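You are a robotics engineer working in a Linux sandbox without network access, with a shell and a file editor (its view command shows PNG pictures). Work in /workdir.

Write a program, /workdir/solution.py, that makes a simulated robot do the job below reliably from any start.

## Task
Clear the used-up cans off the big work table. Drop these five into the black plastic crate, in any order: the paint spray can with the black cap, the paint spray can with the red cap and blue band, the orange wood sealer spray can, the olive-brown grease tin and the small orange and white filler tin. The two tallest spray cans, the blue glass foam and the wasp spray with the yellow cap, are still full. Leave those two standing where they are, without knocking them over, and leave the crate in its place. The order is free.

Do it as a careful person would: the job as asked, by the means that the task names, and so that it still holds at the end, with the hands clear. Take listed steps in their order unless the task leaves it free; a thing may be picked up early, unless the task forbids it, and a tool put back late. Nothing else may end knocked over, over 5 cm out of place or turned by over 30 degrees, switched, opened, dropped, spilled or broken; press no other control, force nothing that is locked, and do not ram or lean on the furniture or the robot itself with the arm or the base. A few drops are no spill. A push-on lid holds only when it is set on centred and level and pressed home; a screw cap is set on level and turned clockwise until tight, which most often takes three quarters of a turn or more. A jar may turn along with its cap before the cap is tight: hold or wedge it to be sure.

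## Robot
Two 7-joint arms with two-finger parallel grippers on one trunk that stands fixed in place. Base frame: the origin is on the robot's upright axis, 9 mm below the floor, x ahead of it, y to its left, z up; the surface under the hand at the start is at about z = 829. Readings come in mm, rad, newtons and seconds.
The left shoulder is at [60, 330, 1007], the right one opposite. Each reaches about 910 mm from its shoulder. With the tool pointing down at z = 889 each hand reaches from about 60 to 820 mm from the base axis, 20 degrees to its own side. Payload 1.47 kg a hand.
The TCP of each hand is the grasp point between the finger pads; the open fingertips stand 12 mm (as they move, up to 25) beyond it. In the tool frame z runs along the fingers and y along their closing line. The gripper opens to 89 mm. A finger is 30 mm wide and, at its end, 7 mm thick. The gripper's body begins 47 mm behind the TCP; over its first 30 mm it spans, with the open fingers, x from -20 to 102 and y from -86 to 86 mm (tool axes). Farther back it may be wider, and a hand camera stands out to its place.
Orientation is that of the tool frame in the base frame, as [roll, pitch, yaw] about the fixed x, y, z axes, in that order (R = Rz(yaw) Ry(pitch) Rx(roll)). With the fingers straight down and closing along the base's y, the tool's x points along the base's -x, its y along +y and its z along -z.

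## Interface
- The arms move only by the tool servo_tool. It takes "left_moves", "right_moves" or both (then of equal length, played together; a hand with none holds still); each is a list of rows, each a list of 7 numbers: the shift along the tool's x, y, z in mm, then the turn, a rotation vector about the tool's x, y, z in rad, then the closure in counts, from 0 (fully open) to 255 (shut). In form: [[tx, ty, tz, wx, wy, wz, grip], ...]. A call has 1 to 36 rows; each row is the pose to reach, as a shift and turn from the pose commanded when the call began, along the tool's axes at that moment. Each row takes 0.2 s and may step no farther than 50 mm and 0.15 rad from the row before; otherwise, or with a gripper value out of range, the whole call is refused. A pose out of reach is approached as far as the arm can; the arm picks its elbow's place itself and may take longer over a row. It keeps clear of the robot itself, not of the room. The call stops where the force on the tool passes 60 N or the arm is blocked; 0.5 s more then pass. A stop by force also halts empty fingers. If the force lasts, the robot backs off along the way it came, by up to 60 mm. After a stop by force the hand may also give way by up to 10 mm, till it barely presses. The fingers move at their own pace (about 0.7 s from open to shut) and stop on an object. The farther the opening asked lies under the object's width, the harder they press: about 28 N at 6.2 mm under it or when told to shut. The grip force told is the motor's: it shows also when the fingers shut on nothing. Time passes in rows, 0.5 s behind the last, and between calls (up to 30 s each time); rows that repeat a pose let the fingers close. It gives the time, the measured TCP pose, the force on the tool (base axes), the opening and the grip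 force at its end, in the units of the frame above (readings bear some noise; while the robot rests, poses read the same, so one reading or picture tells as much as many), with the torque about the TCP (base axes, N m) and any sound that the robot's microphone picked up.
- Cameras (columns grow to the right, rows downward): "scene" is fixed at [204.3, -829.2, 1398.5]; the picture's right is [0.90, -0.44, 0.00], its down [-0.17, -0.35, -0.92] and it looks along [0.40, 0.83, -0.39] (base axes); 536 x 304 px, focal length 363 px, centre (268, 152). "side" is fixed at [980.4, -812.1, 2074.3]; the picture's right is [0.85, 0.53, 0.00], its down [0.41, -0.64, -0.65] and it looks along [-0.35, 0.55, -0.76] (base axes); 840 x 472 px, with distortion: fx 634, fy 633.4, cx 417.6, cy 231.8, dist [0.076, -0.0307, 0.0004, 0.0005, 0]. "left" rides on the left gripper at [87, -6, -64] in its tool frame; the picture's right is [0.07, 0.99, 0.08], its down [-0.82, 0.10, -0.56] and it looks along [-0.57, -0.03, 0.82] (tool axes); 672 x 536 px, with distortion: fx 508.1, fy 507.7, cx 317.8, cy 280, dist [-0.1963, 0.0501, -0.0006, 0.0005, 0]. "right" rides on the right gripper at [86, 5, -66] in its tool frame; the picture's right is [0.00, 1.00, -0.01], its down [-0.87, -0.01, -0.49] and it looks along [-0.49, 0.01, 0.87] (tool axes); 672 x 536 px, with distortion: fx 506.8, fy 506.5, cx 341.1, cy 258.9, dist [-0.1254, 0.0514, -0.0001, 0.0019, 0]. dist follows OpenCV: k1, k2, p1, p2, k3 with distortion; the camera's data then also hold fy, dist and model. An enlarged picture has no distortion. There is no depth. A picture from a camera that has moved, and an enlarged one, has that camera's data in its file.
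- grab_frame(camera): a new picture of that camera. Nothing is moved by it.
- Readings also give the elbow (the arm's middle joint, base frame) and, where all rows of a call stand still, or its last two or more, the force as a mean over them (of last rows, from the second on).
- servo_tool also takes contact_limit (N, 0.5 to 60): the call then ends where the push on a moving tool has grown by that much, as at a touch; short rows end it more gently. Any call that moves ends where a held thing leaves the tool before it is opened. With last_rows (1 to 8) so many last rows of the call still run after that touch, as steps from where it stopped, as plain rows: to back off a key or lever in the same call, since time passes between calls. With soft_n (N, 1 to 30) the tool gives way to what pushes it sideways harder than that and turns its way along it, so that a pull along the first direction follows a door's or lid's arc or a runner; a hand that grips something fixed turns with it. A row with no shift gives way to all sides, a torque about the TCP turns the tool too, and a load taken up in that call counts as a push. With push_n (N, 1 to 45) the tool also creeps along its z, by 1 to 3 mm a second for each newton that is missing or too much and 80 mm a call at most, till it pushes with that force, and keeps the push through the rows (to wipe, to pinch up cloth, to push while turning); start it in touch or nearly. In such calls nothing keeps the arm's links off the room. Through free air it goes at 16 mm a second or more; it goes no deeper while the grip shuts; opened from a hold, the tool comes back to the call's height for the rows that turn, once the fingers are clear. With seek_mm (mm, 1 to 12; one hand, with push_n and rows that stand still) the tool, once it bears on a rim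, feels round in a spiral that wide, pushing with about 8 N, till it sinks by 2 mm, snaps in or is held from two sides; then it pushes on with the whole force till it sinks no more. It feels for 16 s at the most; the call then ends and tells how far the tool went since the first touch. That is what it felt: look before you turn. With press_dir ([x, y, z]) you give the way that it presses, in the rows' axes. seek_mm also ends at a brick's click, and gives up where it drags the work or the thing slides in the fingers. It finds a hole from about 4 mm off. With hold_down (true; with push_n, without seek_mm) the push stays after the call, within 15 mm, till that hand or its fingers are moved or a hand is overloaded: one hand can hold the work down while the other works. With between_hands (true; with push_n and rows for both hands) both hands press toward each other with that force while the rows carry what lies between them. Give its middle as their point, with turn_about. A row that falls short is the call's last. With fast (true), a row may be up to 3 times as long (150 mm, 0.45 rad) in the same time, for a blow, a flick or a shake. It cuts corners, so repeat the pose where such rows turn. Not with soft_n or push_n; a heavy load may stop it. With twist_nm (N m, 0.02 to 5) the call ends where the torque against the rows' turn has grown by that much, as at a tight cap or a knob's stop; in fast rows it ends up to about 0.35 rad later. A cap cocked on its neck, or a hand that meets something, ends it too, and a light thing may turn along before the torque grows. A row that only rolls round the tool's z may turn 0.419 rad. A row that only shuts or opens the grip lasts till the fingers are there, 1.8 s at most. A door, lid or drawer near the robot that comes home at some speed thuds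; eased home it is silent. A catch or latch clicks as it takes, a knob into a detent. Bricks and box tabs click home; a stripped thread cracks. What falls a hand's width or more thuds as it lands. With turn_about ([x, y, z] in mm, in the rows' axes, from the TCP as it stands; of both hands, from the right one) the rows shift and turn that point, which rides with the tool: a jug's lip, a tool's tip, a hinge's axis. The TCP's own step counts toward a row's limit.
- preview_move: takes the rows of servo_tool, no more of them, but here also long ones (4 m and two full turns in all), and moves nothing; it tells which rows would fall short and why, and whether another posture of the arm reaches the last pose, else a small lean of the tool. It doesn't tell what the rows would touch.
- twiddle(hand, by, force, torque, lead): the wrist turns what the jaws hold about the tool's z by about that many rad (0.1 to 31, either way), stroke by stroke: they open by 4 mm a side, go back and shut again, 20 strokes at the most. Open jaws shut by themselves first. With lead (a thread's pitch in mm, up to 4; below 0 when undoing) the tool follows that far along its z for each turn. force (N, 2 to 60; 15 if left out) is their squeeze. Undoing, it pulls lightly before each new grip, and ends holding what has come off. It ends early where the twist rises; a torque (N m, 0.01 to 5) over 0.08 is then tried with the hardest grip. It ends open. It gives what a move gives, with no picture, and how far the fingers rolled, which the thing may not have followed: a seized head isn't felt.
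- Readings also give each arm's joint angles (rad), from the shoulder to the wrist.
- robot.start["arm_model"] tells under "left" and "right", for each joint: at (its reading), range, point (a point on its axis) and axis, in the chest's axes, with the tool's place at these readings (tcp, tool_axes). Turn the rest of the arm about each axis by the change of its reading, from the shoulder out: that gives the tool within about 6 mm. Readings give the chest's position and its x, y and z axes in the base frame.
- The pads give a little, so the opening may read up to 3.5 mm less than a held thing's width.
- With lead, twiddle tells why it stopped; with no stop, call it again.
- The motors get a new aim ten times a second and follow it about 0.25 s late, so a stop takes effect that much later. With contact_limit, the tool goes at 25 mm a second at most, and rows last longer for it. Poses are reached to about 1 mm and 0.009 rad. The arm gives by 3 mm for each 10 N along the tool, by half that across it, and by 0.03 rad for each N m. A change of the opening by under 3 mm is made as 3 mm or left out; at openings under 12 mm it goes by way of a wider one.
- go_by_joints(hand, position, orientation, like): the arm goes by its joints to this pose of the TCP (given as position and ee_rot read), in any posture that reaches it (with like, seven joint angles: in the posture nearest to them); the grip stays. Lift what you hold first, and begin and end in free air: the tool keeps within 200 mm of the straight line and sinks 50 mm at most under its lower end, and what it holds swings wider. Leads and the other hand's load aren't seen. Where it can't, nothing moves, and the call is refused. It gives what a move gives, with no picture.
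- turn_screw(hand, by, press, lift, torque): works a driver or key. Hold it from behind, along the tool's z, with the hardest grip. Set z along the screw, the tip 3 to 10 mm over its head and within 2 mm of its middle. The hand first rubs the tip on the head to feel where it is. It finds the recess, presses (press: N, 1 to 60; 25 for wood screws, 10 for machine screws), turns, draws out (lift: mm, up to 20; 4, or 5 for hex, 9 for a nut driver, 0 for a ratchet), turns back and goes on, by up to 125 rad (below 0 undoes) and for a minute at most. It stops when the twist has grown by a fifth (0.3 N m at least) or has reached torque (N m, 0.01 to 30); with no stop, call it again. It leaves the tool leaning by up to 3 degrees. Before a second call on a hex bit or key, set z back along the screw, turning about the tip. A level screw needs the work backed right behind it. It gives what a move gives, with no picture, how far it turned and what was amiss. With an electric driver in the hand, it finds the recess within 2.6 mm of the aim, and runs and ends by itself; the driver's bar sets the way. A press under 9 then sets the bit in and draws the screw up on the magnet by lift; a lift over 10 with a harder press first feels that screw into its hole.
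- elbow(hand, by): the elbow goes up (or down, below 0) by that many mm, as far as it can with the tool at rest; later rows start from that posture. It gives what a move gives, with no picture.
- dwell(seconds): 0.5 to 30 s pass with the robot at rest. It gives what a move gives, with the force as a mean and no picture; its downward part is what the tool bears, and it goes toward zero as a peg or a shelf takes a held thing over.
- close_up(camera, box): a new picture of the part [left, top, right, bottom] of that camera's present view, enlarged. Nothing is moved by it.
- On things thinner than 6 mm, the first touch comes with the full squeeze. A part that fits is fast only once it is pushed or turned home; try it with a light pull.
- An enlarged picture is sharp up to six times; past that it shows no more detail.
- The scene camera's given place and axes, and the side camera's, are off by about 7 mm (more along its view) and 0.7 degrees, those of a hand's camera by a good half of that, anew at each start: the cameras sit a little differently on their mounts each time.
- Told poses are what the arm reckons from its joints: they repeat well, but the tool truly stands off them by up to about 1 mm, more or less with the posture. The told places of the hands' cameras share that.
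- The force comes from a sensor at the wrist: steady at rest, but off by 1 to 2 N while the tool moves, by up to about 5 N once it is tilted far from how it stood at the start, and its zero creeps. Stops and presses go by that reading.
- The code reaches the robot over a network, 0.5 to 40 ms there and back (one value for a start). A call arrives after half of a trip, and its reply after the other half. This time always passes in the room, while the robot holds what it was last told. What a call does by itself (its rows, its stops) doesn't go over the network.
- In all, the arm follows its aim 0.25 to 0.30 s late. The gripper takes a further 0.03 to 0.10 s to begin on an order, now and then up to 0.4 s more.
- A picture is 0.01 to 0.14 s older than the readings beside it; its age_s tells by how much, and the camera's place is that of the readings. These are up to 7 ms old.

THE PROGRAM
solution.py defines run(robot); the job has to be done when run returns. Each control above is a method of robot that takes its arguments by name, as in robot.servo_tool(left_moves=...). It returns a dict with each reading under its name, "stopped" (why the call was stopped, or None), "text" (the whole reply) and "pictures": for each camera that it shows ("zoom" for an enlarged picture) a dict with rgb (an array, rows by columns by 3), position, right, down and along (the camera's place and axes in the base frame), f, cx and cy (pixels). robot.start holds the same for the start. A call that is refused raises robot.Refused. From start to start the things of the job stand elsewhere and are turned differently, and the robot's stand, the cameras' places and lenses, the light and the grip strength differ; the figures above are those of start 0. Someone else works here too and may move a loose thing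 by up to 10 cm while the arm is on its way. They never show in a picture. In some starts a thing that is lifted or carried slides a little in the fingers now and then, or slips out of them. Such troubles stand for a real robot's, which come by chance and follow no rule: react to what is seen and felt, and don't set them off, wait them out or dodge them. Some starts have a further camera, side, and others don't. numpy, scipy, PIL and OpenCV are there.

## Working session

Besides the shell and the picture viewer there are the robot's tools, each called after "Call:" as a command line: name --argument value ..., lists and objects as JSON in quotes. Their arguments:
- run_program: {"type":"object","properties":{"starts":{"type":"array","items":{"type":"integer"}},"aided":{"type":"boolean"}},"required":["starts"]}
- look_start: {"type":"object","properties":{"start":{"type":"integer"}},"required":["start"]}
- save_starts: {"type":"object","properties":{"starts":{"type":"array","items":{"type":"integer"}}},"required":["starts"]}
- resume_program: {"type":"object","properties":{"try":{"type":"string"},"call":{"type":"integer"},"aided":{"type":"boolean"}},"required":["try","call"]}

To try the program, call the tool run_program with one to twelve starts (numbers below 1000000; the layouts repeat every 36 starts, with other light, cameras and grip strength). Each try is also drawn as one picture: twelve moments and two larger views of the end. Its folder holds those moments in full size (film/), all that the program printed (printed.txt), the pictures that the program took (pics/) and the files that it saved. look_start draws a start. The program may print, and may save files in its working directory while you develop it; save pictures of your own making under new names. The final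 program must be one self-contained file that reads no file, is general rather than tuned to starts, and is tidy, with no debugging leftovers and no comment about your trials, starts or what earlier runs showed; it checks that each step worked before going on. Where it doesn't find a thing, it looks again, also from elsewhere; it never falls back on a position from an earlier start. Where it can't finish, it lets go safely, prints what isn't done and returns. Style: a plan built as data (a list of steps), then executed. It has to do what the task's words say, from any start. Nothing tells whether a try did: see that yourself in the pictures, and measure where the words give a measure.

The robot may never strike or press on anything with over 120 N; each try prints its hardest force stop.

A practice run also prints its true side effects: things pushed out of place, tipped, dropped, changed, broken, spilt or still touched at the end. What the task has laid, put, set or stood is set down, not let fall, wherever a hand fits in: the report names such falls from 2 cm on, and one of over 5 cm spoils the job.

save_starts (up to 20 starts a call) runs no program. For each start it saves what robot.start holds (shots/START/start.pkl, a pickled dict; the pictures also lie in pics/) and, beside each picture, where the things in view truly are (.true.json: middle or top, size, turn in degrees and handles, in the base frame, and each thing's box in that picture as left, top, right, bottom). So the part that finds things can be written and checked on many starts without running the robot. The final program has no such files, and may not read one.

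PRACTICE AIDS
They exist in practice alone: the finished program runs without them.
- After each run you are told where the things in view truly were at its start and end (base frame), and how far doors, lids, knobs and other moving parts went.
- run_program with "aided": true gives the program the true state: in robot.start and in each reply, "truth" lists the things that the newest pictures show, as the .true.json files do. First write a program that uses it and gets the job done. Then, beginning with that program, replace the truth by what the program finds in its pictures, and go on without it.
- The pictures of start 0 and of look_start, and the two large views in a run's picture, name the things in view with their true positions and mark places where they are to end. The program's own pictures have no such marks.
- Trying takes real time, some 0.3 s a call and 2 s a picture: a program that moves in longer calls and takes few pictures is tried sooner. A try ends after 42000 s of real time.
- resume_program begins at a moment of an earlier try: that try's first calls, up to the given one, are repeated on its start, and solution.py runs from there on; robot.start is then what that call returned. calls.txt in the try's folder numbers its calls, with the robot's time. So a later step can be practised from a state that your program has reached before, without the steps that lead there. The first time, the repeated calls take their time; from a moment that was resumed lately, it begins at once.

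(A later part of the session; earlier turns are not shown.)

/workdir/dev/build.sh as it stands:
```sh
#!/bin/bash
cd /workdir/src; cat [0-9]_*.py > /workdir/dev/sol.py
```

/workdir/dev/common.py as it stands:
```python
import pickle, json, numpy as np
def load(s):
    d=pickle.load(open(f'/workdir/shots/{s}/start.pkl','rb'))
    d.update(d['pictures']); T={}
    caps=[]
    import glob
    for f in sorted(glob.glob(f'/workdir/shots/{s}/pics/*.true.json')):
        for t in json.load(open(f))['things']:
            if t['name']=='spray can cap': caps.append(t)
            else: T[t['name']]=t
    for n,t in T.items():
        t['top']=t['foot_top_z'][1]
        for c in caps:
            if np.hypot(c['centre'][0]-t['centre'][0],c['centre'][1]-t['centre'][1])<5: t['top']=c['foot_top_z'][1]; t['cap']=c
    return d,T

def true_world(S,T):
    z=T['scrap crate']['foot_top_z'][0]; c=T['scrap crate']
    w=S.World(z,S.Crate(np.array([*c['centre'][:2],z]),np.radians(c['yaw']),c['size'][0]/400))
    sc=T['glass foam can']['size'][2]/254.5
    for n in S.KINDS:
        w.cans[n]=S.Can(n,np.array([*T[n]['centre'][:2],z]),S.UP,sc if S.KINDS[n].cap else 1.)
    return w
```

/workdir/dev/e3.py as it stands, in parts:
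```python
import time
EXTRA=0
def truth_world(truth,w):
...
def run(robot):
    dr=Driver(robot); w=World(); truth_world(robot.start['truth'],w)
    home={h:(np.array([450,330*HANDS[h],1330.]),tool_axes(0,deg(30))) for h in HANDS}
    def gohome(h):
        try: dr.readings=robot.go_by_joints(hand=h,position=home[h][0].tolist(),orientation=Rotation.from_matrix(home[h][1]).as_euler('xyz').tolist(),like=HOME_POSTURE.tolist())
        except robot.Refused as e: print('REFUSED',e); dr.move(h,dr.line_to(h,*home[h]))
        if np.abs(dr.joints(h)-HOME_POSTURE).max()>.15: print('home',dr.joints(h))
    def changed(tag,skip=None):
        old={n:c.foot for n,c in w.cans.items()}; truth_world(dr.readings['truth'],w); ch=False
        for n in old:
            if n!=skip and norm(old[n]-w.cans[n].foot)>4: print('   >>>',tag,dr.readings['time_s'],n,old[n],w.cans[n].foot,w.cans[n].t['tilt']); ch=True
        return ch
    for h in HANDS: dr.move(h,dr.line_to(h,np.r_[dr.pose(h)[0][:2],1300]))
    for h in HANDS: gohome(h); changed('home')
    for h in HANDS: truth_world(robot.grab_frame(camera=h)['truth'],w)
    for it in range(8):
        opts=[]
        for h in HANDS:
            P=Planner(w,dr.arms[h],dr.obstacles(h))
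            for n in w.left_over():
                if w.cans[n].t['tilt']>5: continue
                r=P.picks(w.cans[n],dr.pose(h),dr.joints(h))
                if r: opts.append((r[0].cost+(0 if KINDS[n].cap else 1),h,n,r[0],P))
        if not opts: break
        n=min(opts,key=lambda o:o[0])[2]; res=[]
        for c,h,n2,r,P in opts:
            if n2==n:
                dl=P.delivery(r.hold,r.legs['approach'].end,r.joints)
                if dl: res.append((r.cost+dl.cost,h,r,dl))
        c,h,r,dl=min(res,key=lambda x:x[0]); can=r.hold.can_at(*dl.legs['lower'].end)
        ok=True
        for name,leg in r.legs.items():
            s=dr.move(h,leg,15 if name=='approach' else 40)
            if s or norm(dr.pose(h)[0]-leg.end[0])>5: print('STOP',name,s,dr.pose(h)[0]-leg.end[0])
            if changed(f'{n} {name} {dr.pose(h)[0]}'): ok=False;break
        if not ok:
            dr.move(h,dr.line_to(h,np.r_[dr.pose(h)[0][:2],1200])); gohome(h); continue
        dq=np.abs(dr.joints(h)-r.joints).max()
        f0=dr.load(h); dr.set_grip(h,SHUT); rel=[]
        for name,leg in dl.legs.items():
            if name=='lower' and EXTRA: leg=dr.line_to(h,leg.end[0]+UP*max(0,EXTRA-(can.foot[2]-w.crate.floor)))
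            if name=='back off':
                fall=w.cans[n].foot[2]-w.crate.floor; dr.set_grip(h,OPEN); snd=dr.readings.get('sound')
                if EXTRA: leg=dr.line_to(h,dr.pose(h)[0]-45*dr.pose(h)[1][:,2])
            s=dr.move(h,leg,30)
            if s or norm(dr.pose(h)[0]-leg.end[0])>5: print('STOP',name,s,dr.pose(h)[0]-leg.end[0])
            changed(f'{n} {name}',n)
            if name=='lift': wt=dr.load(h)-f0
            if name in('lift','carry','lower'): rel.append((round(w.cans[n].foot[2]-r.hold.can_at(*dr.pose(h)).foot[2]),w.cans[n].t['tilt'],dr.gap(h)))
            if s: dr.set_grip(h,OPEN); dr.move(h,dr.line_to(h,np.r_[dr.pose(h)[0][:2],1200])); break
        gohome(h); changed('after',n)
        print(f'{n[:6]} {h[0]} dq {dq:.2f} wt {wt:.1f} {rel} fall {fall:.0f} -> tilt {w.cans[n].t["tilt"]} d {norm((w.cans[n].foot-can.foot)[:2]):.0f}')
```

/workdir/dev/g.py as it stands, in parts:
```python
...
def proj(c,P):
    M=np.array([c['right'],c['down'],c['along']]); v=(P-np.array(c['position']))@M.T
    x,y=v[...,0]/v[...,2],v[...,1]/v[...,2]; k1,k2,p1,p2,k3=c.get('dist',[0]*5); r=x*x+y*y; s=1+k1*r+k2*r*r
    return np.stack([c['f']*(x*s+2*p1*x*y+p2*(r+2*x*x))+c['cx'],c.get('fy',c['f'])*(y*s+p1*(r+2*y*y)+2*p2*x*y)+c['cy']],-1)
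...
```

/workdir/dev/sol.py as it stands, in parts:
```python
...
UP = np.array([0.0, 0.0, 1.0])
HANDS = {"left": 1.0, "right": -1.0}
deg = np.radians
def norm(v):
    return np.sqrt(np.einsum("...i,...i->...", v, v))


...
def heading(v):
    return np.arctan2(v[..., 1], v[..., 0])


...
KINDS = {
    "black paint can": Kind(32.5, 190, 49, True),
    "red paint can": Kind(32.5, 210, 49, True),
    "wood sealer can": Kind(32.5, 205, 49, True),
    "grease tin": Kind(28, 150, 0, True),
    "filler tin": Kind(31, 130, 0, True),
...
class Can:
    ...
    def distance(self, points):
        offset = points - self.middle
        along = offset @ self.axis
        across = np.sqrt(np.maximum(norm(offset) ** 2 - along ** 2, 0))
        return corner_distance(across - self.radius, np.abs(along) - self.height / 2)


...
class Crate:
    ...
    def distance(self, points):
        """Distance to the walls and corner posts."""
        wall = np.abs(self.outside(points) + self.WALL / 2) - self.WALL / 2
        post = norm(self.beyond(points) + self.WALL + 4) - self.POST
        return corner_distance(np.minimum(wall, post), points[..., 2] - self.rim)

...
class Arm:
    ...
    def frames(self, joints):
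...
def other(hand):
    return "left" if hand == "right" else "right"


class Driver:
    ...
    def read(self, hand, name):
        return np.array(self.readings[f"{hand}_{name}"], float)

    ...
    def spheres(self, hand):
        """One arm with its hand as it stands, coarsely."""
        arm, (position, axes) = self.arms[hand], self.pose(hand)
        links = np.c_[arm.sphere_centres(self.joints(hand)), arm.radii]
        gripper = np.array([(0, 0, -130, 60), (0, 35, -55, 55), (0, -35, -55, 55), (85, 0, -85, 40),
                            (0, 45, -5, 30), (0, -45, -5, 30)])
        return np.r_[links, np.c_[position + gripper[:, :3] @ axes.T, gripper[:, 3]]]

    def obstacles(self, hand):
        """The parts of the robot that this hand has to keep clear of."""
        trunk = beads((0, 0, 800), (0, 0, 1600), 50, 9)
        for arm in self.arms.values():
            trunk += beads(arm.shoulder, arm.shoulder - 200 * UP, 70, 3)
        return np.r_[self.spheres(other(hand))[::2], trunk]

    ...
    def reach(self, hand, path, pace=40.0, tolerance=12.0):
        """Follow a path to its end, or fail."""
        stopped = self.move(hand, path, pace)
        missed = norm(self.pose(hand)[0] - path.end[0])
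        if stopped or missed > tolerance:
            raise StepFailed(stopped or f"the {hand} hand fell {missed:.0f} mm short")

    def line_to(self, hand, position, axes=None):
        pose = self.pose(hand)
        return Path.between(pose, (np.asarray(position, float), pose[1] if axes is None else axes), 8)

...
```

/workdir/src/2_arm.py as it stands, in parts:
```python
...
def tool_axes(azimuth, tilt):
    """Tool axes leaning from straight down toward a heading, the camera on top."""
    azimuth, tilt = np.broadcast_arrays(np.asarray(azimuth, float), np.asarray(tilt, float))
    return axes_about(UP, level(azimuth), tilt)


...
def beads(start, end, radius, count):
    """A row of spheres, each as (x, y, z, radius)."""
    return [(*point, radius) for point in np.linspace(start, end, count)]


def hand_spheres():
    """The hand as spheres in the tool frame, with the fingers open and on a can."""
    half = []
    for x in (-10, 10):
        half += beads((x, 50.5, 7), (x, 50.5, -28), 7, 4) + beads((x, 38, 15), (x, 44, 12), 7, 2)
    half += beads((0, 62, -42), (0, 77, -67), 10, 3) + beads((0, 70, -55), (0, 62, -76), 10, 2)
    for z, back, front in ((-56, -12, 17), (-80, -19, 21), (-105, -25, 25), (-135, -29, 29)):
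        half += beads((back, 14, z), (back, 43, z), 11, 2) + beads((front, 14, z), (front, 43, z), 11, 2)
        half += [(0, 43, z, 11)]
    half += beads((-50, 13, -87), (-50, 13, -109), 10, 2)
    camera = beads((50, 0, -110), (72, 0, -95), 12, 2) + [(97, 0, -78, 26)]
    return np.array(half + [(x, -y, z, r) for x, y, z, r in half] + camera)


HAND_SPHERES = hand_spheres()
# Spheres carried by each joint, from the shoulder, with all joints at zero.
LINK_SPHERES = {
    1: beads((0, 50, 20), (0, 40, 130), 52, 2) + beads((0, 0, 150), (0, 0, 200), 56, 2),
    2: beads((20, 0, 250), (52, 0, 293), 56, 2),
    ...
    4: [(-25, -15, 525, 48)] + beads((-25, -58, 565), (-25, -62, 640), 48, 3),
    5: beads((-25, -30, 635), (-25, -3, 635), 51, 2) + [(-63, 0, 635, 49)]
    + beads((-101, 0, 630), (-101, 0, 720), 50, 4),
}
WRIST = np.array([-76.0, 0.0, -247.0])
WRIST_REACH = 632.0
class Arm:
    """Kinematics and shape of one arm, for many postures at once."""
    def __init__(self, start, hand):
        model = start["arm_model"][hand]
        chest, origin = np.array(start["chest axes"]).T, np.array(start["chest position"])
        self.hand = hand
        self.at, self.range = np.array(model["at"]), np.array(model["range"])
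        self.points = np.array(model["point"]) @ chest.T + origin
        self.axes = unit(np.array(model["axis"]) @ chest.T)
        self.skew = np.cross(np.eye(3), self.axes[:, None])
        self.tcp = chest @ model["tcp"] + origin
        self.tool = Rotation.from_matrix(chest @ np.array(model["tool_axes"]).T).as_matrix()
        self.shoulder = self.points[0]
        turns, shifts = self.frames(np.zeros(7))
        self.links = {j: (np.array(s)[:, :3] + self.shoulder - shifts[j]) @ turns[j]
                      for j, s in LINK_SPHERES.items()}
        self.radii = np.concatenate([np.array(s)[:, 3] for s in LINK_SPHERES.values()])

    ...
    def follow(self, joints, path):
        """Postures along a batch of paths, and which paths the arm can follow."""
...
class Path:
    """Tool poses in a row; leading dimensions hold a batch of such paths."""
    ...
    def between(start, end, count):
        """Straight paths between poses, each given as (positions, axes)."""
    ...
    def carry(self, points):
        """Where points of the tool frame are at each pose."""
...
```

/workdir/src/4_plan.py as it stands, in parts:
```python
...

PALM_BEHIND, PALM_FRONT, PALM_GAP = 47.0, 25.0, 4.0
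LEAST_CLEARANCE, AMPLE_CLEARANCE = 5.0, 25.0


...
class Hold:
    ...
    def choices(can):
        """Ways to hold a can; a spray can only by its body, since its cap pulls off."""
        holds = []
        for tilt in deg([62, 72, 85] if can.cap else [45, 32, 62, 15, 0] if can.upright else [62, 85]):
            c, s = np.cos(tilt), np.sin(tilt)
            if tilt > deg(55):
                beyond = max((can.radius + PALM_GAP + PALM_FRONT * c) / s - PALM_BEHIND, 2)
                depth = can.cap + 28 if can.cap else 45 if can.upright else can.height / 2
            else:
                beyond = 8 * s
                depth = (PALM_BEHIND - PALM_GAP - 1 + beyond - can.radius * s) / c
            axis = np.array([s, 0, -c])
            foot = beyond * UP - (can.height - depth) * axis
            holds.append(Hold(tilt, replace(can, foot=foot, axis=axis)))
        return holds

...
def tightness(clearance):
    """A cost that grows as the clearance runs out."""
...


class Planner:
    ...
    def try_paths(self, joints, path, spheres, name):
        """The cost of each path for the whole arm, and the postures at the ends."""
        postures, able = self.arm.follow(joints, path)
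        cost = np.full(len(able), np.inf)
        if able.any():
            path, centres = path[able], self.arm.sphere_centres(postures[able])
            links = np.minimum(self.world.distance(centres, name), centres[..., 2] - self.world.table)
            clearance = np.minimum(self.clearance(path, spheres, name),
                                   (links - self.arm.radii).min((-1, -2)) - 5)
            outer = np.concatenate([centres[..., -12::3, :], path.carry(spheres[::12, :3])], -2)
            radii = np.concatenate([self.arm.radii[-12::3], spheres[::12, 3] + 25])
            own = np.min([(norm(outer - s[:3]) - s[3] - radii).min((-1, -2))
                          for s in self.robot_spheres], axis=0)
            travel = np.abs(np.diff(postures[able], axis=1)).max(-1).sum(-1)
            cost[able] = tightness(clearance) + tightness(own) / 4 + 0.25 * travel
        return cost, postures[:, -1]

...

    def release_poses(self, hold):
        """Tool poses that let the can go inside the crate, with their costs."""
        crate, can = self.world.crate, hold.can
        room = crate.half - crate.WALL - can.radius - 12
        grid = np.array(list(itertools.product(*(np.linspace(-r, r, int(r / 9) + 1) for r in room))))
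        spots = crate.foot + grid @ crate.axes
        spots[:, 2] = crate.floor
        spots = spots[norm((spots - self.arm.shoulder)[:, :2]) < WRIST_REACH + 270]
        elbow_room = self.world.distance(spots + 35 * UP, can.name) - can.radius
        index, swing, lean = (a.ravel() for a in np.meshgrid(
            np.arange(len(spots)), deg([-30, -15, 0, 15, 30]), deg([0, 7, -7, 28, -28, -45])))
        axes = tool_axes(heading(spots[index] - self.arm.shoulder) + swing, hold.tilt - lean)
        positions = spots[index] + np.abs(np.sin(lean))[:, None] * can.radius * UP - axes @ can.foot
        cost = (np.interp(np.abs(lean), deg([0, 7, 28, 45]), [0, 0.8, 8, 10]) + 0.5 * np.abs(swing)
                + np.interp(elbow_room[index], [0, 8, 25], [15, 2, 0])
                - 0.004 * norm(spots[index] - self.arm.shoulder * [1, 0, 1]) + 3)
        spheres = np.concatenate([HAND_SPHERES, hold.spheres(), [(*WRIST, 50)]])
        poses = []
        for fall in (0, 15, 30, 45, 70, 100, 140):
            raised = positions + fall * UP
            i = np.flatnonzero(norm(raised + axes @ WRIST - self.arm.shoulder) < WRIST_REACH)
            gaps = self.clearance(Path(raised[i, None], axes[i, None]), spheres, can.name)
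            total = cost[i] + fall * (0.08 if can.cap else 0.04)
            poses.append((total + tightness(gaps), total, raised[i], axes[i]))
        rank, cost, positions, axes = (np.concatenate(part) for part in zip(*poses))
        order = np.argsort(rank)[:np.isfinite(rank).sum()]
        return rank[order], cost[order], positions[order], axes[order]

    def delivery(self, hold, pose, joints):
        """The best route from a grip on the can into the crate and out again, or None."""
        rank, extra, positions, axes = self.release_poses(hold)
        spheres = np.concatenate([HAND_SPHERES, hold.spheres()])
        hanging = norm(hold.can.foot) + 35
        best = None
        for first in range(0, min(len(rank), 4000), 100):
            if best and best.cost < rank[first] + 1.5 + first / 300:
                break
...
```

View /workdir/dev/v.png

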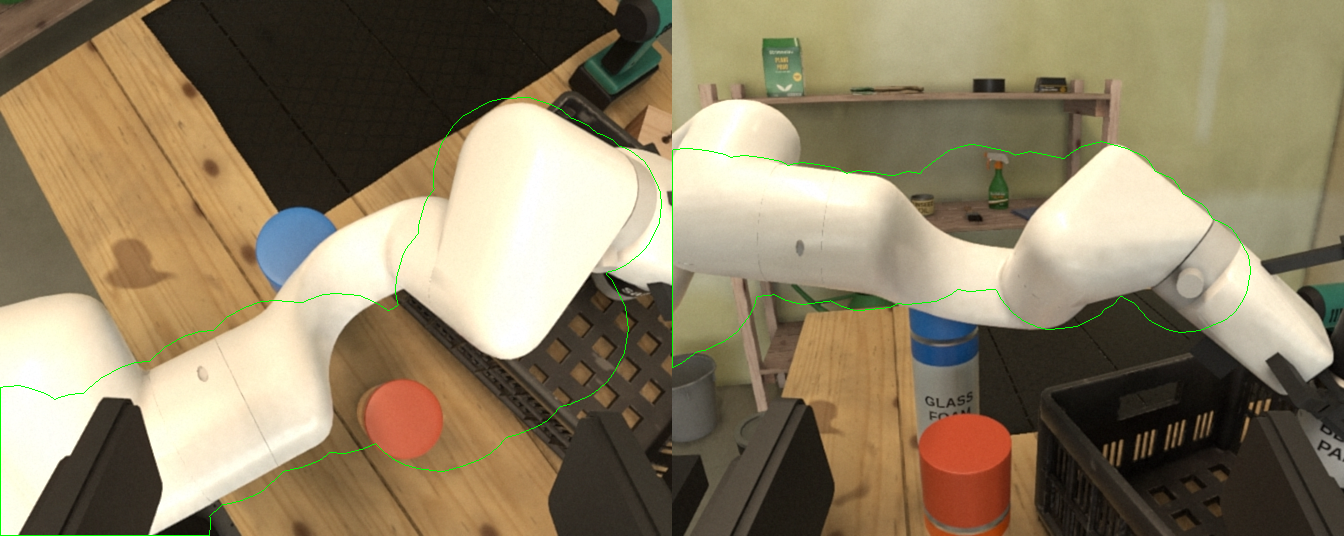

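```bash
cd /workdir/src; python3 - <<'E'
import re
def sub(f,a,b):
    s=open(f).read(); assert s.count(a)==1,(f,a,s.count(a)); open(f,'w').write(s.replace(a,b))
sub('2_arm.py',"# Spheres carried by each joint, from the shoulder, with all joints at zero.","# Spheres carried by each joint of the right arm, from the shoulder, with all joints at zero.\n# The left arm is its mirror image.")
sub('2_arm.py',"""    5: beads((-25, -30, 635), (-25, -3, 635), 51, 2) + [(-63, 0, 635, 49)]
    + beads((-101, 0, 630), (-101, 0, 720), 50, 4),""","""    5: beads((-25, -30, 635), (-25, 12, 635), 52, 2) + [(-63, 5, 632, 50)]
    + beads((-101, 0, 622), (-101, 0, 680), 51, 3) + [(-101, 0, 715, 44)],""")
sub('2_arm.py',"""        self.links = {j: (np.array(s)[:, :3] + self.shoulder - shifts[j]) @ turns[j]""","""        mirror = [1, -HANDS[hand], 1]
        self.links = {j: (np.array(s)[:, :3] * mirror + self.shoulder - shifts[j]) @ turns[j]""")
sub('2_arm.py',"(-50, 13, -109), 10, 2)","(-50, 13, -109), 10, 2) + [(0, 45, -168, 16)]")
sub('4_plan.py',"47.0, 25.0, 4.0","47.0, 25.0, 6.0")
sub('4_plan.py',"deg([62, 72, 85] if can.cap","deg([63, 72, 85] if can.cap")
sub('4_plan.py',"PALM_GAP - 1 + beyond","PALM_GAP + beyond")
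sub('4_plan.py',"""            outer = np.concatenate([centres[..., -12::3, :], path.carry(spheres[::12, :3])], -2)
            radii = np.concatenate([self.arm.radii[-12::3], spheres[::12, 3] + 25])
            own = np.min([(norm(outer - s[:3]) - s[3] - radii).min((-1, -2))
                          for s in self.robot_spheres], axis=0)""","""            coarse = np.r_[COARSE_HAND, spheres[spheres[:, 3] > 26]]
            outer = np.concatenate([centres[..., 6::2, :], path.carry(coarse[:, :3])], -2)
            radii = np.r_[self.arm.radii[6::2], coarse[:, 3]] + 10
            own = np.min([(norm(outer - s[:3]) - s[3] - radii).min((-1, -2))
                          for s in self.robot_spheres], axis=0)""")
sub('4_plan.py',"tightness(own) / 4","tightness(own / 2) / 2")
sub('2_arm.py',"HAND_SPHERES = hand_spheres()\n","""HAND_SPHERES = hand_spheres()
COARSE_HAND = np.array([(0, 0, -125, 62), (0, 35, -55, 55), (0, -35, -55, 55), (85, 0, -85, 40),
                        (0, 45, -5, 30), (0, -45, -5, 30)], float)
""")
sub('5_drive.py',"""        gripper = np.array([(0, 0, -130, 60), (0, 35, -55, 55), (0, -35, -55, 55), (85, 0, -85, 40),
                            (0, 45, -5, 30), (0, -45, -5, 30)])
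        return np.r_[links, np.c_[position + gripper[:, :3] @ axes.T, gripper[:, 3]]]""","""        return np.r_[links, np.c_[position + COARSE_HAND[:, :3] @ axes.T, COARSE_HAND[:, 3]]]""")
sub('5_drive.py',"self.spheres(other(hand))[::2]","self.spheres(other(hand))")
s=open('4_plan.py').read()
i=s.index('    def release_poses'); j=s.index('    def delivery')
s=s[:i]+'''    def release_poses(self, hold):
        """Tool poses that let the can go upright inside the crate, the best first.

        The arm reaches only the near part of the crate, and over its wall, so the
        can may have to fall the last bit. Tins go to the crate's edges and leave
        the middle, where the hand gets lowest, to the spray cans.
        """
        crate, can = self.world.crate, hold.can
        room = crate.half - crate.WALL - can.radius - 12
        grid = np.array(list(itertools.product(*(np.linspace(-r, r, int(r / 8) + 1) for r in room))))
        spots = crate.foot + grid @ crate.axes + crate.FLOOR * UP
        gaps = self.world.distance(spots + 35 * UP, can.name) - can.radius
        outward = np.abs(spots[:, 1] - crate.foot[1]) - 0.5 * (spots[:, 0] - crate.foot[0])
        spot_cost = np.interp(gaps, [0, 10, 25], [25, 3, 0]) + (200 - outward) * (0.004 if can.cap else 0.025)
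        index, swing, lean = (a.ravel() for a in np.meshgrid(
            np.arange(len(spots)), deg([-50, -30, -15, 0, 15, 30, 50]), deg([0, -30] if hold.tilt < 0.6 else [0])))
        axes = tool_axes(heading(spots[index] - self.arm.shoulder) + swing, hold.tilt - lean)
        positions = spots[index] + np.abs(np.sin(lean))[:, None] * can.radius * UP - axes @ can.foot
        cost = spot_cost[index] + 20 * np.abs(lean) + 0.5 * np.abs(swing)
        spheres = np.r_[HAND_SPHERES, hold.spheres(), [(*WRIST, 55)]]
        poses, cramped = [], np.ones(len(cost), bool)
        for fall in (0, 12, 24, 36, 48, 60, 75, 90, 110, 140):
            raised = positions + fall * UP
            i = np.flatnonzero(cramped & (norm(raised + axes @ WRIST - self.arm.shoulder) < WRIST_REACH))
            clearance = self.clearance(Path(raised[i, None], axes[i, None]), spheres, can.name)
            cramped[i] = clearance < AMPLE_CLEARANCE + 40
            total = cost[i] + fall * (0.08 if can.cap else 0.04)
            poses.append((total + tightness(clearance), total, raised[i], axes[i]))
        rank, cost, positions, axes = (np.concatenate(part) for part in zip(*poses))
        order = np.argsort(rank)[:np.isfinite(rank).sum()]
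        return rank[order], cost[order], positions[order], axes[order]

'''+s[j:]
open('4_plan.py','w').write(s)
sub('4_plan.py',"5.0, 25.0\n","5.0, 22.0\n")
E
cd ../dev; ./build.sh
cat > hq.py <<'E'
from sol import *
from common import *
d,T=load(0)
for h in HANDS:
    a=Arm(d,h); s=HANDS[h]; q=np.array([0,-.445,0,1.59,0,1.477,0]); pose=(np.array([450,330*s,1330.]),tool_axes(0,deg(30)))
    for x,y,z,az,t in [(380,440,1400,-50,65),(400,150,1330,-30,30),(620,130,1330,-20,55),(620,400,1330,10,35),(470,300,1330,60,45),(430,480,1330,20,30),(380,440,1400,-50,65)]:
        n=(np.array([x,y*s,z*1.]),tool_axes(deg(az*s),deg(t)))
        Q,ok=a.follow(q,Path.between(pose,n,20)[None]); q=Q[0,-1]; pose=n; print(ok,np.round(q,2))
E
python3 hq.py
```

```text
[ True] [ 0.53 -0.72 -0.77  1.59  0.49  1.51 -1.01]
[ True] [ 0.17 -0.47  0.17  1.6   0.17  1.49 -0.16]
[ True] [ 0.09 -0.13  0.23  1.62  0.07  0.69 -0.05]
[ True] [-0.13  0.05  0.02  1.17 -0.04  1.32  0.06]
[ True] [-0.06 -0.21  0.47  1.42 -0.7   1.75  1.27]
[ True] [ 0.09 -0.45 -0.28  1.57 -0.2   1.48  0.12]
[ True] [ 0.75 -0.88 -0.75  1.61  0.25  1.43 -0.84]
[ True] [ 0.53 -0.72 -0.77  1.59  0.49  1.51 -1.01]
[ True] [ 0.17 -0.47  0.17  1.6   0.17  1.49 -0.16]
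[ True] [ 0.09 -0.14  0.23  1.62  0.07  0.69 -0.05]
[ True] [-0.13  0.05  0.02  1.17 -0.04  1.31  0.06]
[ True] [-0.06 -0.21  0.47  1.42 -0.7   1.75  1.27]
[ True] [ 0.09 -0.45 -0.28  1.57 -0.2   1.48  0.12]
[ True] [ 0.75 -0.88 -0.75  1.61  0.25  1.43 -0.84]
```

```bash
cd /workdir/dev; sed -i 's/^HOME_POSTURE = .*/HOME_POSTURE = np.array([0.53, -0.72, -0.77, 1.59, 0.49, 1.51, -1.01])/' ../src/5_drive.py; ./build.sh
python3 - <<'E'
from sol import *
from common import *
print({tuple(np.round([ (t@x).sum() for t,x in zip(a.frames(np.zeros(7))[0],a.axes)]).astype(int).tolist())+(a.hand,) for s in range(26) for a in [Arm(load(s)[0],h) for h in HANDS]})
s=open('e3.py').read()
s=s.replace("import time","import time, pickle")
s=s.replace("""    home={h:(np.array([450,330*HANDS[h],1330.]),tool_axes(0,deg(30))) for h in HANDS}
""","""    def sp(h,x,y,z,az,t): return np.array([x,y*HANDS[h],z*1.]),tool_axes(deg(az*HANDS[h]),deg(t))
    home={h:sp(h,380,440,1400,-50,65) for h in HANDS}
    REC=[]
    def shot(h,tag):
        r=robot.grab_frame(camera=h); p=dict(r['pictures'][h]); p['rgb']=cv2.imencode('.png',p['rgb'])[1]
        REC.append(dict(tag=tag,hand=h,pic=p,truth=r['truth'],readings={k:v for k,v in dr.readings.items() if k not in('pictures','truth')}))
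        dr.readings['truth']=r['truth']
""")
s=s.replace("""    for h in HANDS: truth_world(robot.grab_frame(camera=h)['truth'],w)
""","""    for h in HANDS:
        for v in [(400,150,1330,-30,30),(620,130,1330,-20,55),(620,400,1330,10,35),(470,300,1330,60,45),(430,480,1330,20,30)]:
            dr.reach(h,dr.line_to(h,*sp(h,*v))); shot(h,'survey'); changed('survey')
        gohome(h)
    for h in HANDS: shot(h,'survey'); changed('survey')
""")
s=s.replace("(0 if KINDS[n].cap else 1)","(1 if KINDS[n].cap else 0)")
s=s.replace("""            if changed(f'{n} {name} {dr""","""            if name!='approach': shot(h,name+':'+n)
            if changed(f'{n} {name} {dr""")
s=s.replace("""            changed(f'{n} {name}',n)
""","""            if name=='carry': shot(other(h),'carry:'+n)
            changed(f'{n} {name}',n)
""")
s=s.replace("gohome(h); changed('after',n)","gohome(h); shot(h,'home'); changed('after',n)")
s=s.replace("rel=[]","rel=[]; fall=wt=-99")
s+="    pickle.dump((robot.start['arm_model'],REC),open('rec.pkl','wb'))\n"
open('e3.py','w').write(s)
E
cat sol.py e3.py > ../solution.py; df -h /workdir | tail -1
```

```text
{(-1, 1, -1, 1, -1, 1, -1, 'left'), (1, 1, 1, 1, 1, 1, 1, 'right')}
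/dev/vda        252G  1.6G   80G   2% /
```

Call:
run_program --starts '[0,3,4,5,6,7]' --aided true

```text
start 0: the program ran to its end; ended at 186 s after 114 calls; force stops 0; side effects: none; picture: runs/009_start0/film.png
truly, at the start (base frame, mm): black paint can middle [500.0, 424.0, 911.0], turned -78.0 degrees; scrap crate middle [863.0, 17.0, 910.0], turned -81.0 degrees; red paint can middle [436.0, -312.0, 920.0], turned -59.0 degrees; wood sealer can middle [512.0, 212.0, 918.0], turned -173.0 degrees; grease tin middle [376.0, 314.0, 904.0], turned 51.0 degrees; filler tin middle [465.0, -47.0, 894.0], turned -12.0 degrees; glass foam can middle [515.0, 111.0, 949.0], turned 56.0 degrees; wasp spray can middle [606.0, -237.0, 947.0], turned 111.0 degrees; spray can cap middle [515.0, 111.0, 1063.0], turned 56.0 degrees; spray can cap middle [512.0, 212.0, 1000.0], turned -173.0 degrees; spray can cap middle [436.0, -312.0, 1005.0], turned -59.0 degrees; spray can cap middle [606.0, -237.0, 1058.0], turned 111.0 degrees; spray can cap middle [500.0, 424.0, 986.0], turned -78.0 degrees
truly, at the end (base frame, mm): black paint can middle [862.0, 41.0, 922.0], turned -106.0 degrees; scrap crate middle [862.0, 17.0, 910.0], turned -81.0 degrees; red paint can middle [904.0, 134.0, 932.0], turned 17.0 degrees; wood sealer can middle [797.0, 27.0, 930.0], turned -146.0 degrees; grease tin middle [798.0, 106.0, 915.0], turned 104.0 degrees; filler tin middle [808.0, -48.0, 905.0], turned -84.0 degrees; glass foam can middle [515.0, 111.0, 949.0], turned 56.0 degrees; wasp spray can middle [606.0, -237.0, 947.0], turned 111.0 degrees
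truly, parts that move: left screw slides from 0 (shut) to 22 (open) mm: 0 at the start, 0 to 0 on the way, 0 at the end; right screw slides from 0 (shut) to 22 (open) mm: 0 at the start, 0 to 0 on the way, 0 at the end; nail slides from 0 (shut) to 22 (open) mm: 0 at the start, 0 to 0 on the way, 0 at the end; teal drill trigger slides from 0 (shut) to 8 (open) mm: -0 at the start, -0 to -0 on the way, -0 at the end
home [-0.435 -0.335 -0.447  1.52   1.058  1.904 -1.332]
home [-0.428 -0.337 -0.45   1.524  1.058  1.899 -1.332]
grease l dq 0.01 wt 2.5 [(-1, 0, 55.5), (0, 0, 55.5), (0, 0, 55.5)] fall 48 -> tilt 0 d 0
filler r dq 0.05 wt 2.5 [(0, 0, 61.4), (-2, 0, 61.4), (-5, 1, 61.0)] fall 55 -> tilt 0 d 5
red pa l dq 0.05 wt 4.3 [(-1, 0, 60.7), (-2, 0, 60.7), (-2, 0, 60.7)] fall 57 -> tilt 0 d 2
black  r dq 0.02 wt 3.5 [(-2, 0, 60.7), (-2, 0, 60.7), (-2, 0, 60.7)] fall 88 -> tilt 0 d 5
wood s l dq 0.02 wt 4.3 [(0, 0, 61.0), (-1, 0, 61.0), (-1, 0, 61.0)] fall 109 -> tilt 0 d 17

start 3: the program ran to its end; ended at 172 s after 109 calls; force stops 0; side effects: none; picture: runs/009_start3/film.png
truly, at the start (base frame, mm): black paint can middle [489.0, -27.0, 902.0], turned -70.0 degrees; scrap crate middle [813.0, -167.0, 900.0], turned 85.0 degrees; red paint can middle [457.0, -598.0, 912.0], turned 171.0 degrees; wood sealer can middle [587.0, -90.0, 909.0], turned -136.0 degrees; grease tin middle [577.0, 52.0, 892.0], turned 177.0 degrees; filler tin middle [355.0, -234.0, 882.0], turned 14.0 degrees; glass foam can middle [349.0, 94.0, 942.0], turned 51.0 degrees; wasp spray can middle [469.0, -323.0, 939.0], turned 164.0 degrees; spray can cap middle [349.0, 94.0, 1059.0], turned 51.0 degrees; spray can cap middle [469.0, -323.0, 1054.0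], turned 164.0 degrees; spray can cap middle [489.0, -27.0, 979.0], turned -70.0 degrees; spray can cap middle [587.0, -90.0, 994.0], turned -136.0 degrees
truly, at the end (base frame, mm): black paint can middle [727.0, -188.0, 914.0], turned -18.0 degrees; scrap crate middle [813.0, -165.0, 900.0], turned 85.0 degrees; red paint can middle [801.0, -54.0, 923.0], turned -174.0 degrees; wood sealer can middle [826.0, -270.0, 921.0], turned -100.0 degrees; grease tin middle [844.0, -172.0, 857.0], turned 95.0 degrees; filler tin middle [412.0, -155.0, 848.0], turned -35.0 degrees; glass foam can middle [349.0, 94.0, 942.0], turned 51.0 degrees; wasp spray can middle [469.0, -323.0, 939.0], turned 164.0 degrees; spray can cap middle [469.0, -323.0, 1054.0], turned 164.0 degrees
truly, parts that move: teal drill trigger slides from 0 (shut) to 8 (open) mm: -0 at the start, -0 to -0 on the way, -0 at the end; right screw slides from 0 (shut) to 22 (open) mm: 0 at the start, 0 to 0 on the way, 0 at the end; nail slides from 0 (shut) to 22 (open) mm: 0 at the start, 0 to 0 on the way, 0 at the end; left screw slides from 0 (shut) to 22 (open) mm: 0 at the start, 0 to 0 on the way, 0 at the end
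home [-0.431 -0.339 -0.45   1.527  1.059  1.901 -1.332]
home [-0.435 -0.335 -0.45   1.525  1.065  1.906 -1.332]
grease l dq 0.01 wt 4.8 [(0, 0, 56.0), (-1, 0, 56.0), (-2, 1, 55.6)] fall 58 -> tilt 90 d 146
STOP lift stopped in row 8 (right hand): the held thing left the tool; the commanded pose is now the measured one [ 2.33444374e-01  5.07752549e-03 -8.81414235e+01]
filler r dq 0.01 wt 0.2 [(-225, 90, 0.0)] fall -99 -> tilt 90 d 423
red pa r dq 0.00 wt 4.1 [(-2, 0, 63.2), (-1, 0, 63.2), (-1, 0, 63.2)] fall 35 -> tilt 0 d 6
   >>> black paint can back off 140.1 grease tin [ 845. -177.  818.] [ 844. -172.  819.] 90
black  l dq 0.04 wt 4.7 [(0, 0, 62.8), (-1, 0, 62.8), (-1, 0, 62.8)] fall 90 -> tilt 0 d 22
wood s r dq 0.04 wt 3.4 [(0, 0, 63.2), (1, 0, 63.2), (1, 0, 63.2)] fall 61 -> tilt 0 d 10

start 4: the program ran to its end; ended at 166 s after 108 calls; force stops 0; side effects: none; picture: runs/009_start4/film.png
truly, at the start (base frame, mm): black paint can middle [570.0, 38.0, 912.0], turned 49.0 degrees; scrap crate middle [862.0, -200.0, 911.0], turned -97.0 degrees; red paint can middle [397.0, -503.0, 923.0], turned 39.0 degrees; wood sealer can middle [429.0, -234.0, 920.0], turned 83.0 degrees; grease tin middle [652.0, -147.0, 901.0], turned 38.0 degrees; filler tin middle [372.0, -360.0, 891.0], turned 78.0 degrees; glass foam can middle [625.0, 225.0, 953.0], turned 106.0 degrees; wasp spray can middle [470.0, -331.0, 950.0], turned 166.0 degrees; spray can cap middle [470.0, -331.0, 1067.0], turned 166.0 degrees; spray can cap middle [429.0, -234.0, 1006.0], turned 83.0 degrees; spray can cap middle [397.0, -503.0, 1011.0], turned 39.0 degrees; spray can cap middle [625.0, 225.0, 1072.0], turned 106.0 degrees
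truly, at the end (base frame, mm): black paint can middle [802.0, -142.0, 924.0], turned 76.0 degrees; scrap crate middle [862.0, -200.0, 911.0], turned -97.0 degrees; red paint can middle [895.0, -287.0, 934.0], turned -27.0 degrees; wood sealer can middle [510.0, -127.0, 859.0], turned 142.0 degrees; grease tin middle [876.0, -98.0, 913.0], turned 92.0 degrees; filler tin middle [787.0, -275.0, 903.0], turned -2.0 degrees; glass foam can middle [625.0, 225.0, 953.0], turned 106.0 degrees; wasp spray can middle [470.0, -331.0, 950.0], turned 166.0 degrees; spray can cap middle [470.0, -331.0, 1067.0], turned 166.0 degrees
truly, parts that move: left screw slides from 0 (shut) to 22 (open) mm: 0 at the start, 0 to 0 on the way, 0 at the end; right screw slides from 0 (shut) to 22 (open) mm: 0 at the start, 0 to 0 on the way, 0 at the end; nail slides from 0 (shut) to 22 (open) mm: 0 at the start, 0 to 0 on the way, 0 at the end; teal drill trigger slides from 0 (shut) to 8 (open) mm: -0 at the start, -0 to -0 on the way, -0 at the end
home [-0.436 -0.337 -0.445  1.522  1.058  1.901 -1.33 ]
home [-0.428 -0.337 -0.452  1.524  1.059  1.901 -1.33 ]
grease r dq 0.01 wt 2.9 [(1, 1, 56.0), (1, 0, 55.7), (1, 0, 55.7)] fall 13 -> tilt 0 d 2
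STOP lower stopped in row 9 (right hand): the held thing left the tool; the commanded pose is now the measured one [ 4.23266525e+00 -3.97626433e-02  7.58966411e+01]
red pa r dq 0.02 wt 4.6 [(0, 0, 64.4), (-1, 0, 64.4), (-101, 3, 28.8)] fall -99 -> tilt 0 d 6
filler r dq 0.01 wt 2.7 [(-4, 1, 61.3), (-4, 1, 61.3), (-4, 1, 61.3)] fall 55 -> tilt 0 d 2
STOP lift stopped in row 12 (left hand): the held thing left the tool; the commanded pose is now the measured one [  0.93021962  -1.95809749 -10.21922066]
wood s l dq 0.06 wt 0.2 [(-299, 90, 0.0)] fall -99 -> tilt 90 d 293
black  l dq 0.05 wt 4.1 [(0, 0, 64.4), (0, 1, 64.4), (0, 0, 64.4)] fall 76 -> tilt 0 d 1

start 5: the program ran to its end; ended at 178 s after 114 calls; force stops 0; side effects: spray can/cap was pushed out of place; spray can/cap came off; spray can/cap came off; picture: runs/009_start5/film.png
truly, at the start (base frame, mm): black paint can middle [447.0, 392.0, 903.0], turned -93.0 degrees; scrap crate middle [825.0, -35.0, 897.0], turned -86.0 degrees; red paint can middle [493.0, -262.0, 913.0], turned 9.0 degrees; wood sealer can middle [584.0, 149.0, 910.0], turned -89.0 degrees; grease tin middle [453.0, 250.0, 890.0], turned -123.0 degrees; filler tin middle [600.0, -316.0, 880.0], turned -75.0 degrees; glass foam can middle [466.0, 130.0, 944.0], turned -70.0 degrees; wasp spray can middle [523.0, -29.0, 941.0], turned 61.0 degrees; spray can cap middle [466.0, 130.0, 1065.0], turned -70.0 degrees; spray can cap middle [447.0, 392.0, 983.0], turned -93.0 degrees; spray can cap middle [523.0, -29.0, 1060.0], turned 61.0 degrees; spray can cap middle [584.0, 149.0, 998.0], turned -89.0 degrees; spray can cap middle [493.0, -262.0, 1003.0], turned 9.0 degrees
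truly, at the end (base frame, mm): black paint can middle [759.0, -155.0, 901.0], turned -48.0 degrees; scrap crate middle [825.0, -36.0, 897.0], turned -86.0 degrees; red paint can middle [760.0, -47.0, 924.0], turned -32.0 degrees; wood sealer can middle [878.0, 76.0, 922.0], turned -46.0 degrees; grease tin middle [804.0, 29.0, 901.0], turned -155.0 degrees; filler tin middle [886.0, -87.0, 857.0], turned 69.0 degrees; glass foam can middle [466.0, 130.0, 944.0], turned -70.0 degrees; wasp spray can middle [523.0, -29.0, 941.0], turned 61.0 degrees
truly, parts that move: nail slides from 0 (shut) to 22 (open) mm: 0 at the start, 0 to 0 on the way, 0 at the end; right screw slides from 0 (shut) to 22 (open) mm: 0 at the start, 0 to 0 on the way, 0 at the end; left screw slides from 0 (shut) to 22 (open) mm: 0 at the start, 0 to 0 on the way, 0 at the end; teal drill trigger slides from 0 (shut) to 8 (open) mm: -0 at the start, -0 to -0 on the way, -0 at the end; teal drill chuck turns from 0 (shut) to 360 (open) degrees: 0 at the start, 0 to 0 on the way, 0 at the end
home [-0.44  -0.339 -0.443  1.529  1.061  1.901 -1.33 ]
home [-0.426 -0.333 -0.456  1.518  1.059  1.906 -1.33 ]
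filler r dq 0.01 wt 5.7 [(0, 0, 61.2), (0, 0, 61.2), (0, 0, 61.2)] fall 60 -> tilt 90 d 124
grease l dq 0.04 wt 5.2 [(0, 0, 55.3), (0, 0, 55.3), (-1, 0, 55.3)] fall 0 -> tilt 0 d 1
black  r dq 0.07 wt 3.1 [(0, 1, 64.8), (-1, 1, 64.8), (-1, 0, 64.8)] fall 74 -> tilt 55 d 101
red pa r dq 0.01 wt 3.9 [(0, 1, 65.2), (0, 0, 65.2), (-1, 1, 65.2)] fall 63 -> tilt 0 d 6
wood s l dq 0.04 wt 2.9 [(0, 0, 65.5), (0, 0, 65.5), (-1, 1, 65.5)] fall 109 -> tilt 0 d 1

start 6: the program ran to its end; ended at 182 s after 113 calls; force stops 0; side effects: none; picture: runs/009_start6/film.png
truly, at the start (base frame, mm): black paint can middle [377.0, 371.0, 899.0], turned 164.0 degrees; scrap crate middle [769.0, -158.0, 897.0], turned 89.0 degrees; red paint can middle [330.0, -660.0, 910.0], turned 168.0 degrees; wood sealer can middle [410.0, 107.0, 907.0], turned 23.0 degrees; grease tin middle [251.0, 38.0, 886.0], turned -94.0 degrees; filler tin middle [286.0, -386.0, 876.0], turned -21.0 degrees; glass foam can middle [276.0, 119.0, 941.0], turned -2.0 degrees; wasp spray can middle [462.0, -233.0, 938.0], turned 41.0 degrees; spray can cap middle [276.0, 119.0, 1063.0], turned -2.0 degrees; spray can cap middle [410.0, 107.0, 996.0], turned 23.0 degrees; spray can cap middle [462.0, -233.0, 1058.0], turned 41.0 degrees; spray can cap middle [377.0, 371.0, 980.0], turned 164.0 degrees
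truly, at the end (base frame, mm): black paint can middle [718.0, -151.0, 912.0], turned 178.0 degrees; scrap crate middle [769.0, -158.0, 897.0], turned 89.0 degrees; red paint can middle [823.0, -118.0, 922.0], turned 135.0 degrees; wood sealer can middle [699.0, -275.0, 919.0], turned -17.0 degrees; grease tin middle [740.0, -27.0, 898.0], turned -118.0 degrees; filler tin middle [783.0, -263.0, 888.0], turned -147.0 degrees; glass foam can middle [276.0, 119.0, 941.0], turned -2.0 degrees; wasp spray can middle [462.0, -233.0, 938.0], turned 41.0 degrees; spray can cap middle [462.0, -233.0, 1058.0], turned 41.0 degrees
truly, parts that move: nail slides from 0 (shut) to 22 (open) mm: 0 at the start, 0 to 0 on the way, 0 at the end; right screw slides from 0 (shut) to 22 (open) mm: 0 at the start, 0 to 0 on the way, 0 at the end; left screw slides from 0 (shut) to 22 (open) mm: 0 at the start, 0 to 0 on the way, 0 at the end; teal drill trigger slides from 0 (shut) to 8 (open) mm: -0 at the start, -0 to -0 on the way, -0 at the end
home [-0.426 -0.335 -0.454  1.522  1.059  1.906 -1.332]
home [-0.442 -0.337 -0.445  1.529  1.065  1.904 -1.332]
filler r dq 0.01 wt 4.9 [(-1, 0, 61.6), (-1, 0, 61.6), (-1, 0, 61.6)] fall 10 -> tilt 0 d 2
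grease r dq 0.01 wt 3.5 [(-1, 1, 55.9), (-1, 0, 55.9), (-1, 0, 55.9)] fall 35 -> tilt 0 d 9
red pa r dq 0.01 wt 2.4 [(-1, 0, 65.5), (0, 0, 65.5), (-1, 0, 65.5)] fall 11 -> tilt 0 d 2
black  l dq 0.02 wt 2.9 [(0, 0, 66.0), (0, 1, 66.0), (0, 0, 66.0)] fall 59 -> tilt 0 d 2
wood s r dq 0.02 wt 3.3 [(-1, 0, 66.5), (-2, 0, 66.5), (-2, 0, 66.5)] fall 59 -> tilt 0 d 2

start 7: the program ran to its end; ended at 175 s after 113 calls; force stops 0; side effects: none; picture: runs/009_start7/film.png
truly, at the start (base frame, mm): black paint can middle [464.0, 160.0, 907.0], turned 100.0 degrees; scrap crate middle [859.0, -111.0, 911.0], turned 86.0 degrees; red paint can middle [374.0, -579.0, 917.0], turned 56.0 degrees; wood sealer can middle [413.0, 8.0, 915.0], turned 156.0 degrees; grease tin middle [528.0, 17.0, 899.0], turned 5.0 degrees; filler tin middle [556.0, -91.0, 889.0], turned -24.0 degrees; glass foam can middle [602.0, 105.0, 946.0], turned -83.0 degrees; wasp spray can middle [478.0, -250.0, 944.0], turned 117.0 degrees; spray can cap middle [478.0, -250.0, 1057.0], turned 117.0 degrees; spray can cap middle [413.0, 8.0, 998.0], turned 156.0 degrees; spray can cap middle [464.0, 160.0, 983.0], turned 100.0 degrees; spray can cap middle [602.0, 104.0, 1061.0], turned -83.0 degrees; spray can cap middle [374.0, -579.0, 1003.0], turned 56.0 degrees
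truly, at the end (base frame, mm): black paint can middle [784.0, -133.0, 920.0], turned 176.0 degrees; scrap crate middle [859.0, -111.0, 911.0], turned 86.0 degrees; red paint can middle [888.0, -89.0, 929.0], turned 26.0 degrees; wood sealer can middle [919.0, -235.0, 927.0], turned 101.0 degrees; grease tin middle [845.0, -190.0, 911.0], turned -120.0 degrees; filler tin middle [801.0, -40.0, 901.0], turned -2.0 degrees; glass foam can middle [602.0, 105.0, 946.0], turned -83.0 degrees; wasp spray can middle [478.0, -250.0, 944.0], turned 117.0 degrees; spray can cap middle [478.0, -250.0, 1057.0], turned 117.0 degrees
truly, parts that move: right screw slides from 0 (shut) to 22 (open) mm: 0 at the start, 0 to 0 on the way, 0 at the end; left screw slides from 0 (shut) to 22 (open) mm: 0 at the start, 0 to 0 on the way, 0 at the end; teal drill chuck turns from 0 (shut) to 360 (open) degrees: 0 at the start, 0 to 0 on the way, 0 at the end
home [-0.433 -0.339 -0.449  1.527  1.059  1.902 -1.332]
home [-0.44  -0.333 -0.445  1.524  1.063  1.906 -1.328]
grease r dq 0.07 wt 4.3 [(1, 0, 55.6), (0, 0, 55.6), (0, 0, 55.6)] fall 1 -> tilt 0 d 0
filler r dq 0.16 wt 4.2 [(-1, 1, 61.5), (-1, 1, 61.5), (0, 0, 61.5)] fall 48 -> tilt 0 d 11
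red pa r dq 0.00 wt 1.7 [(0, 1, 61.9), (0, 1, 61.9), (-1, 1, 61.9)] fall 36 -> tilt 0 d 3
black  l dq 0.03 wt 1.9 [(0, 0, 61.9), (0, 0, 61.9), (0, 0, 61.9)] fall 75 -> tilt 0 d 2
wood s r dq 0.03 wt 1.8 [(0, 0, 61.9), (-1, 0, 61.9), (-1, 0, 61.9)] fall 74 -> tilt 0 d 7
```

```bash
cd /workdir/dev; cat > g5.py <<'E'
from g import *
d='../runs/003_start0/pics/044_right'
c=json.load(open(d+'.json')); im=cv2.imread(d+'.png'); print(c['position'])
out=[];yaw=np.radians(-81);A=np.array([[np.cos(yaw),np.sin(yaw),0],[-np.sin(yaw),np.cos(yaw),0]])
print(A@(np.array(c['position'])-[863,17,0]))
for z in (840,992):
    k=2
    u,v=np.meshgrid(np.arange(-210,210,1/k),np.arange(160,-160,-1/k))
    P=np.array([863,17,z])+u[...,None]*A[0]+v[...,None]*A[1]
    m=proj(c,P).astype(np.float32)-.5; o=cv2.remap(im,m[...,0],m[...,1],cv2.INTER_CUBIC)
    o=(255*(o/255.)**.55).astype(np.uint8)
    for a in range(-200,210,20):
        cv2.putText(o,str(a),(int((a+210)*k)-10,635),0,.35,(0,0,255))
        for b in range(-160,170,20): cv2.circle(o,(int((a+210)*k),int((160-b)*k)),1,(0,255,0),-1)
    for b in range(-160,170,20): cv2.putText(o,str(b),(0,int((160-b)*k)),0,.35,(0,0,255))
    out.append(o)
cv2.imwrite('v.png',np.hstack(out))
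E
python3 g5.py
```

```text
[811.9, -82.8, 1248.3]
[ 90.57749523 -66.08303382]
```

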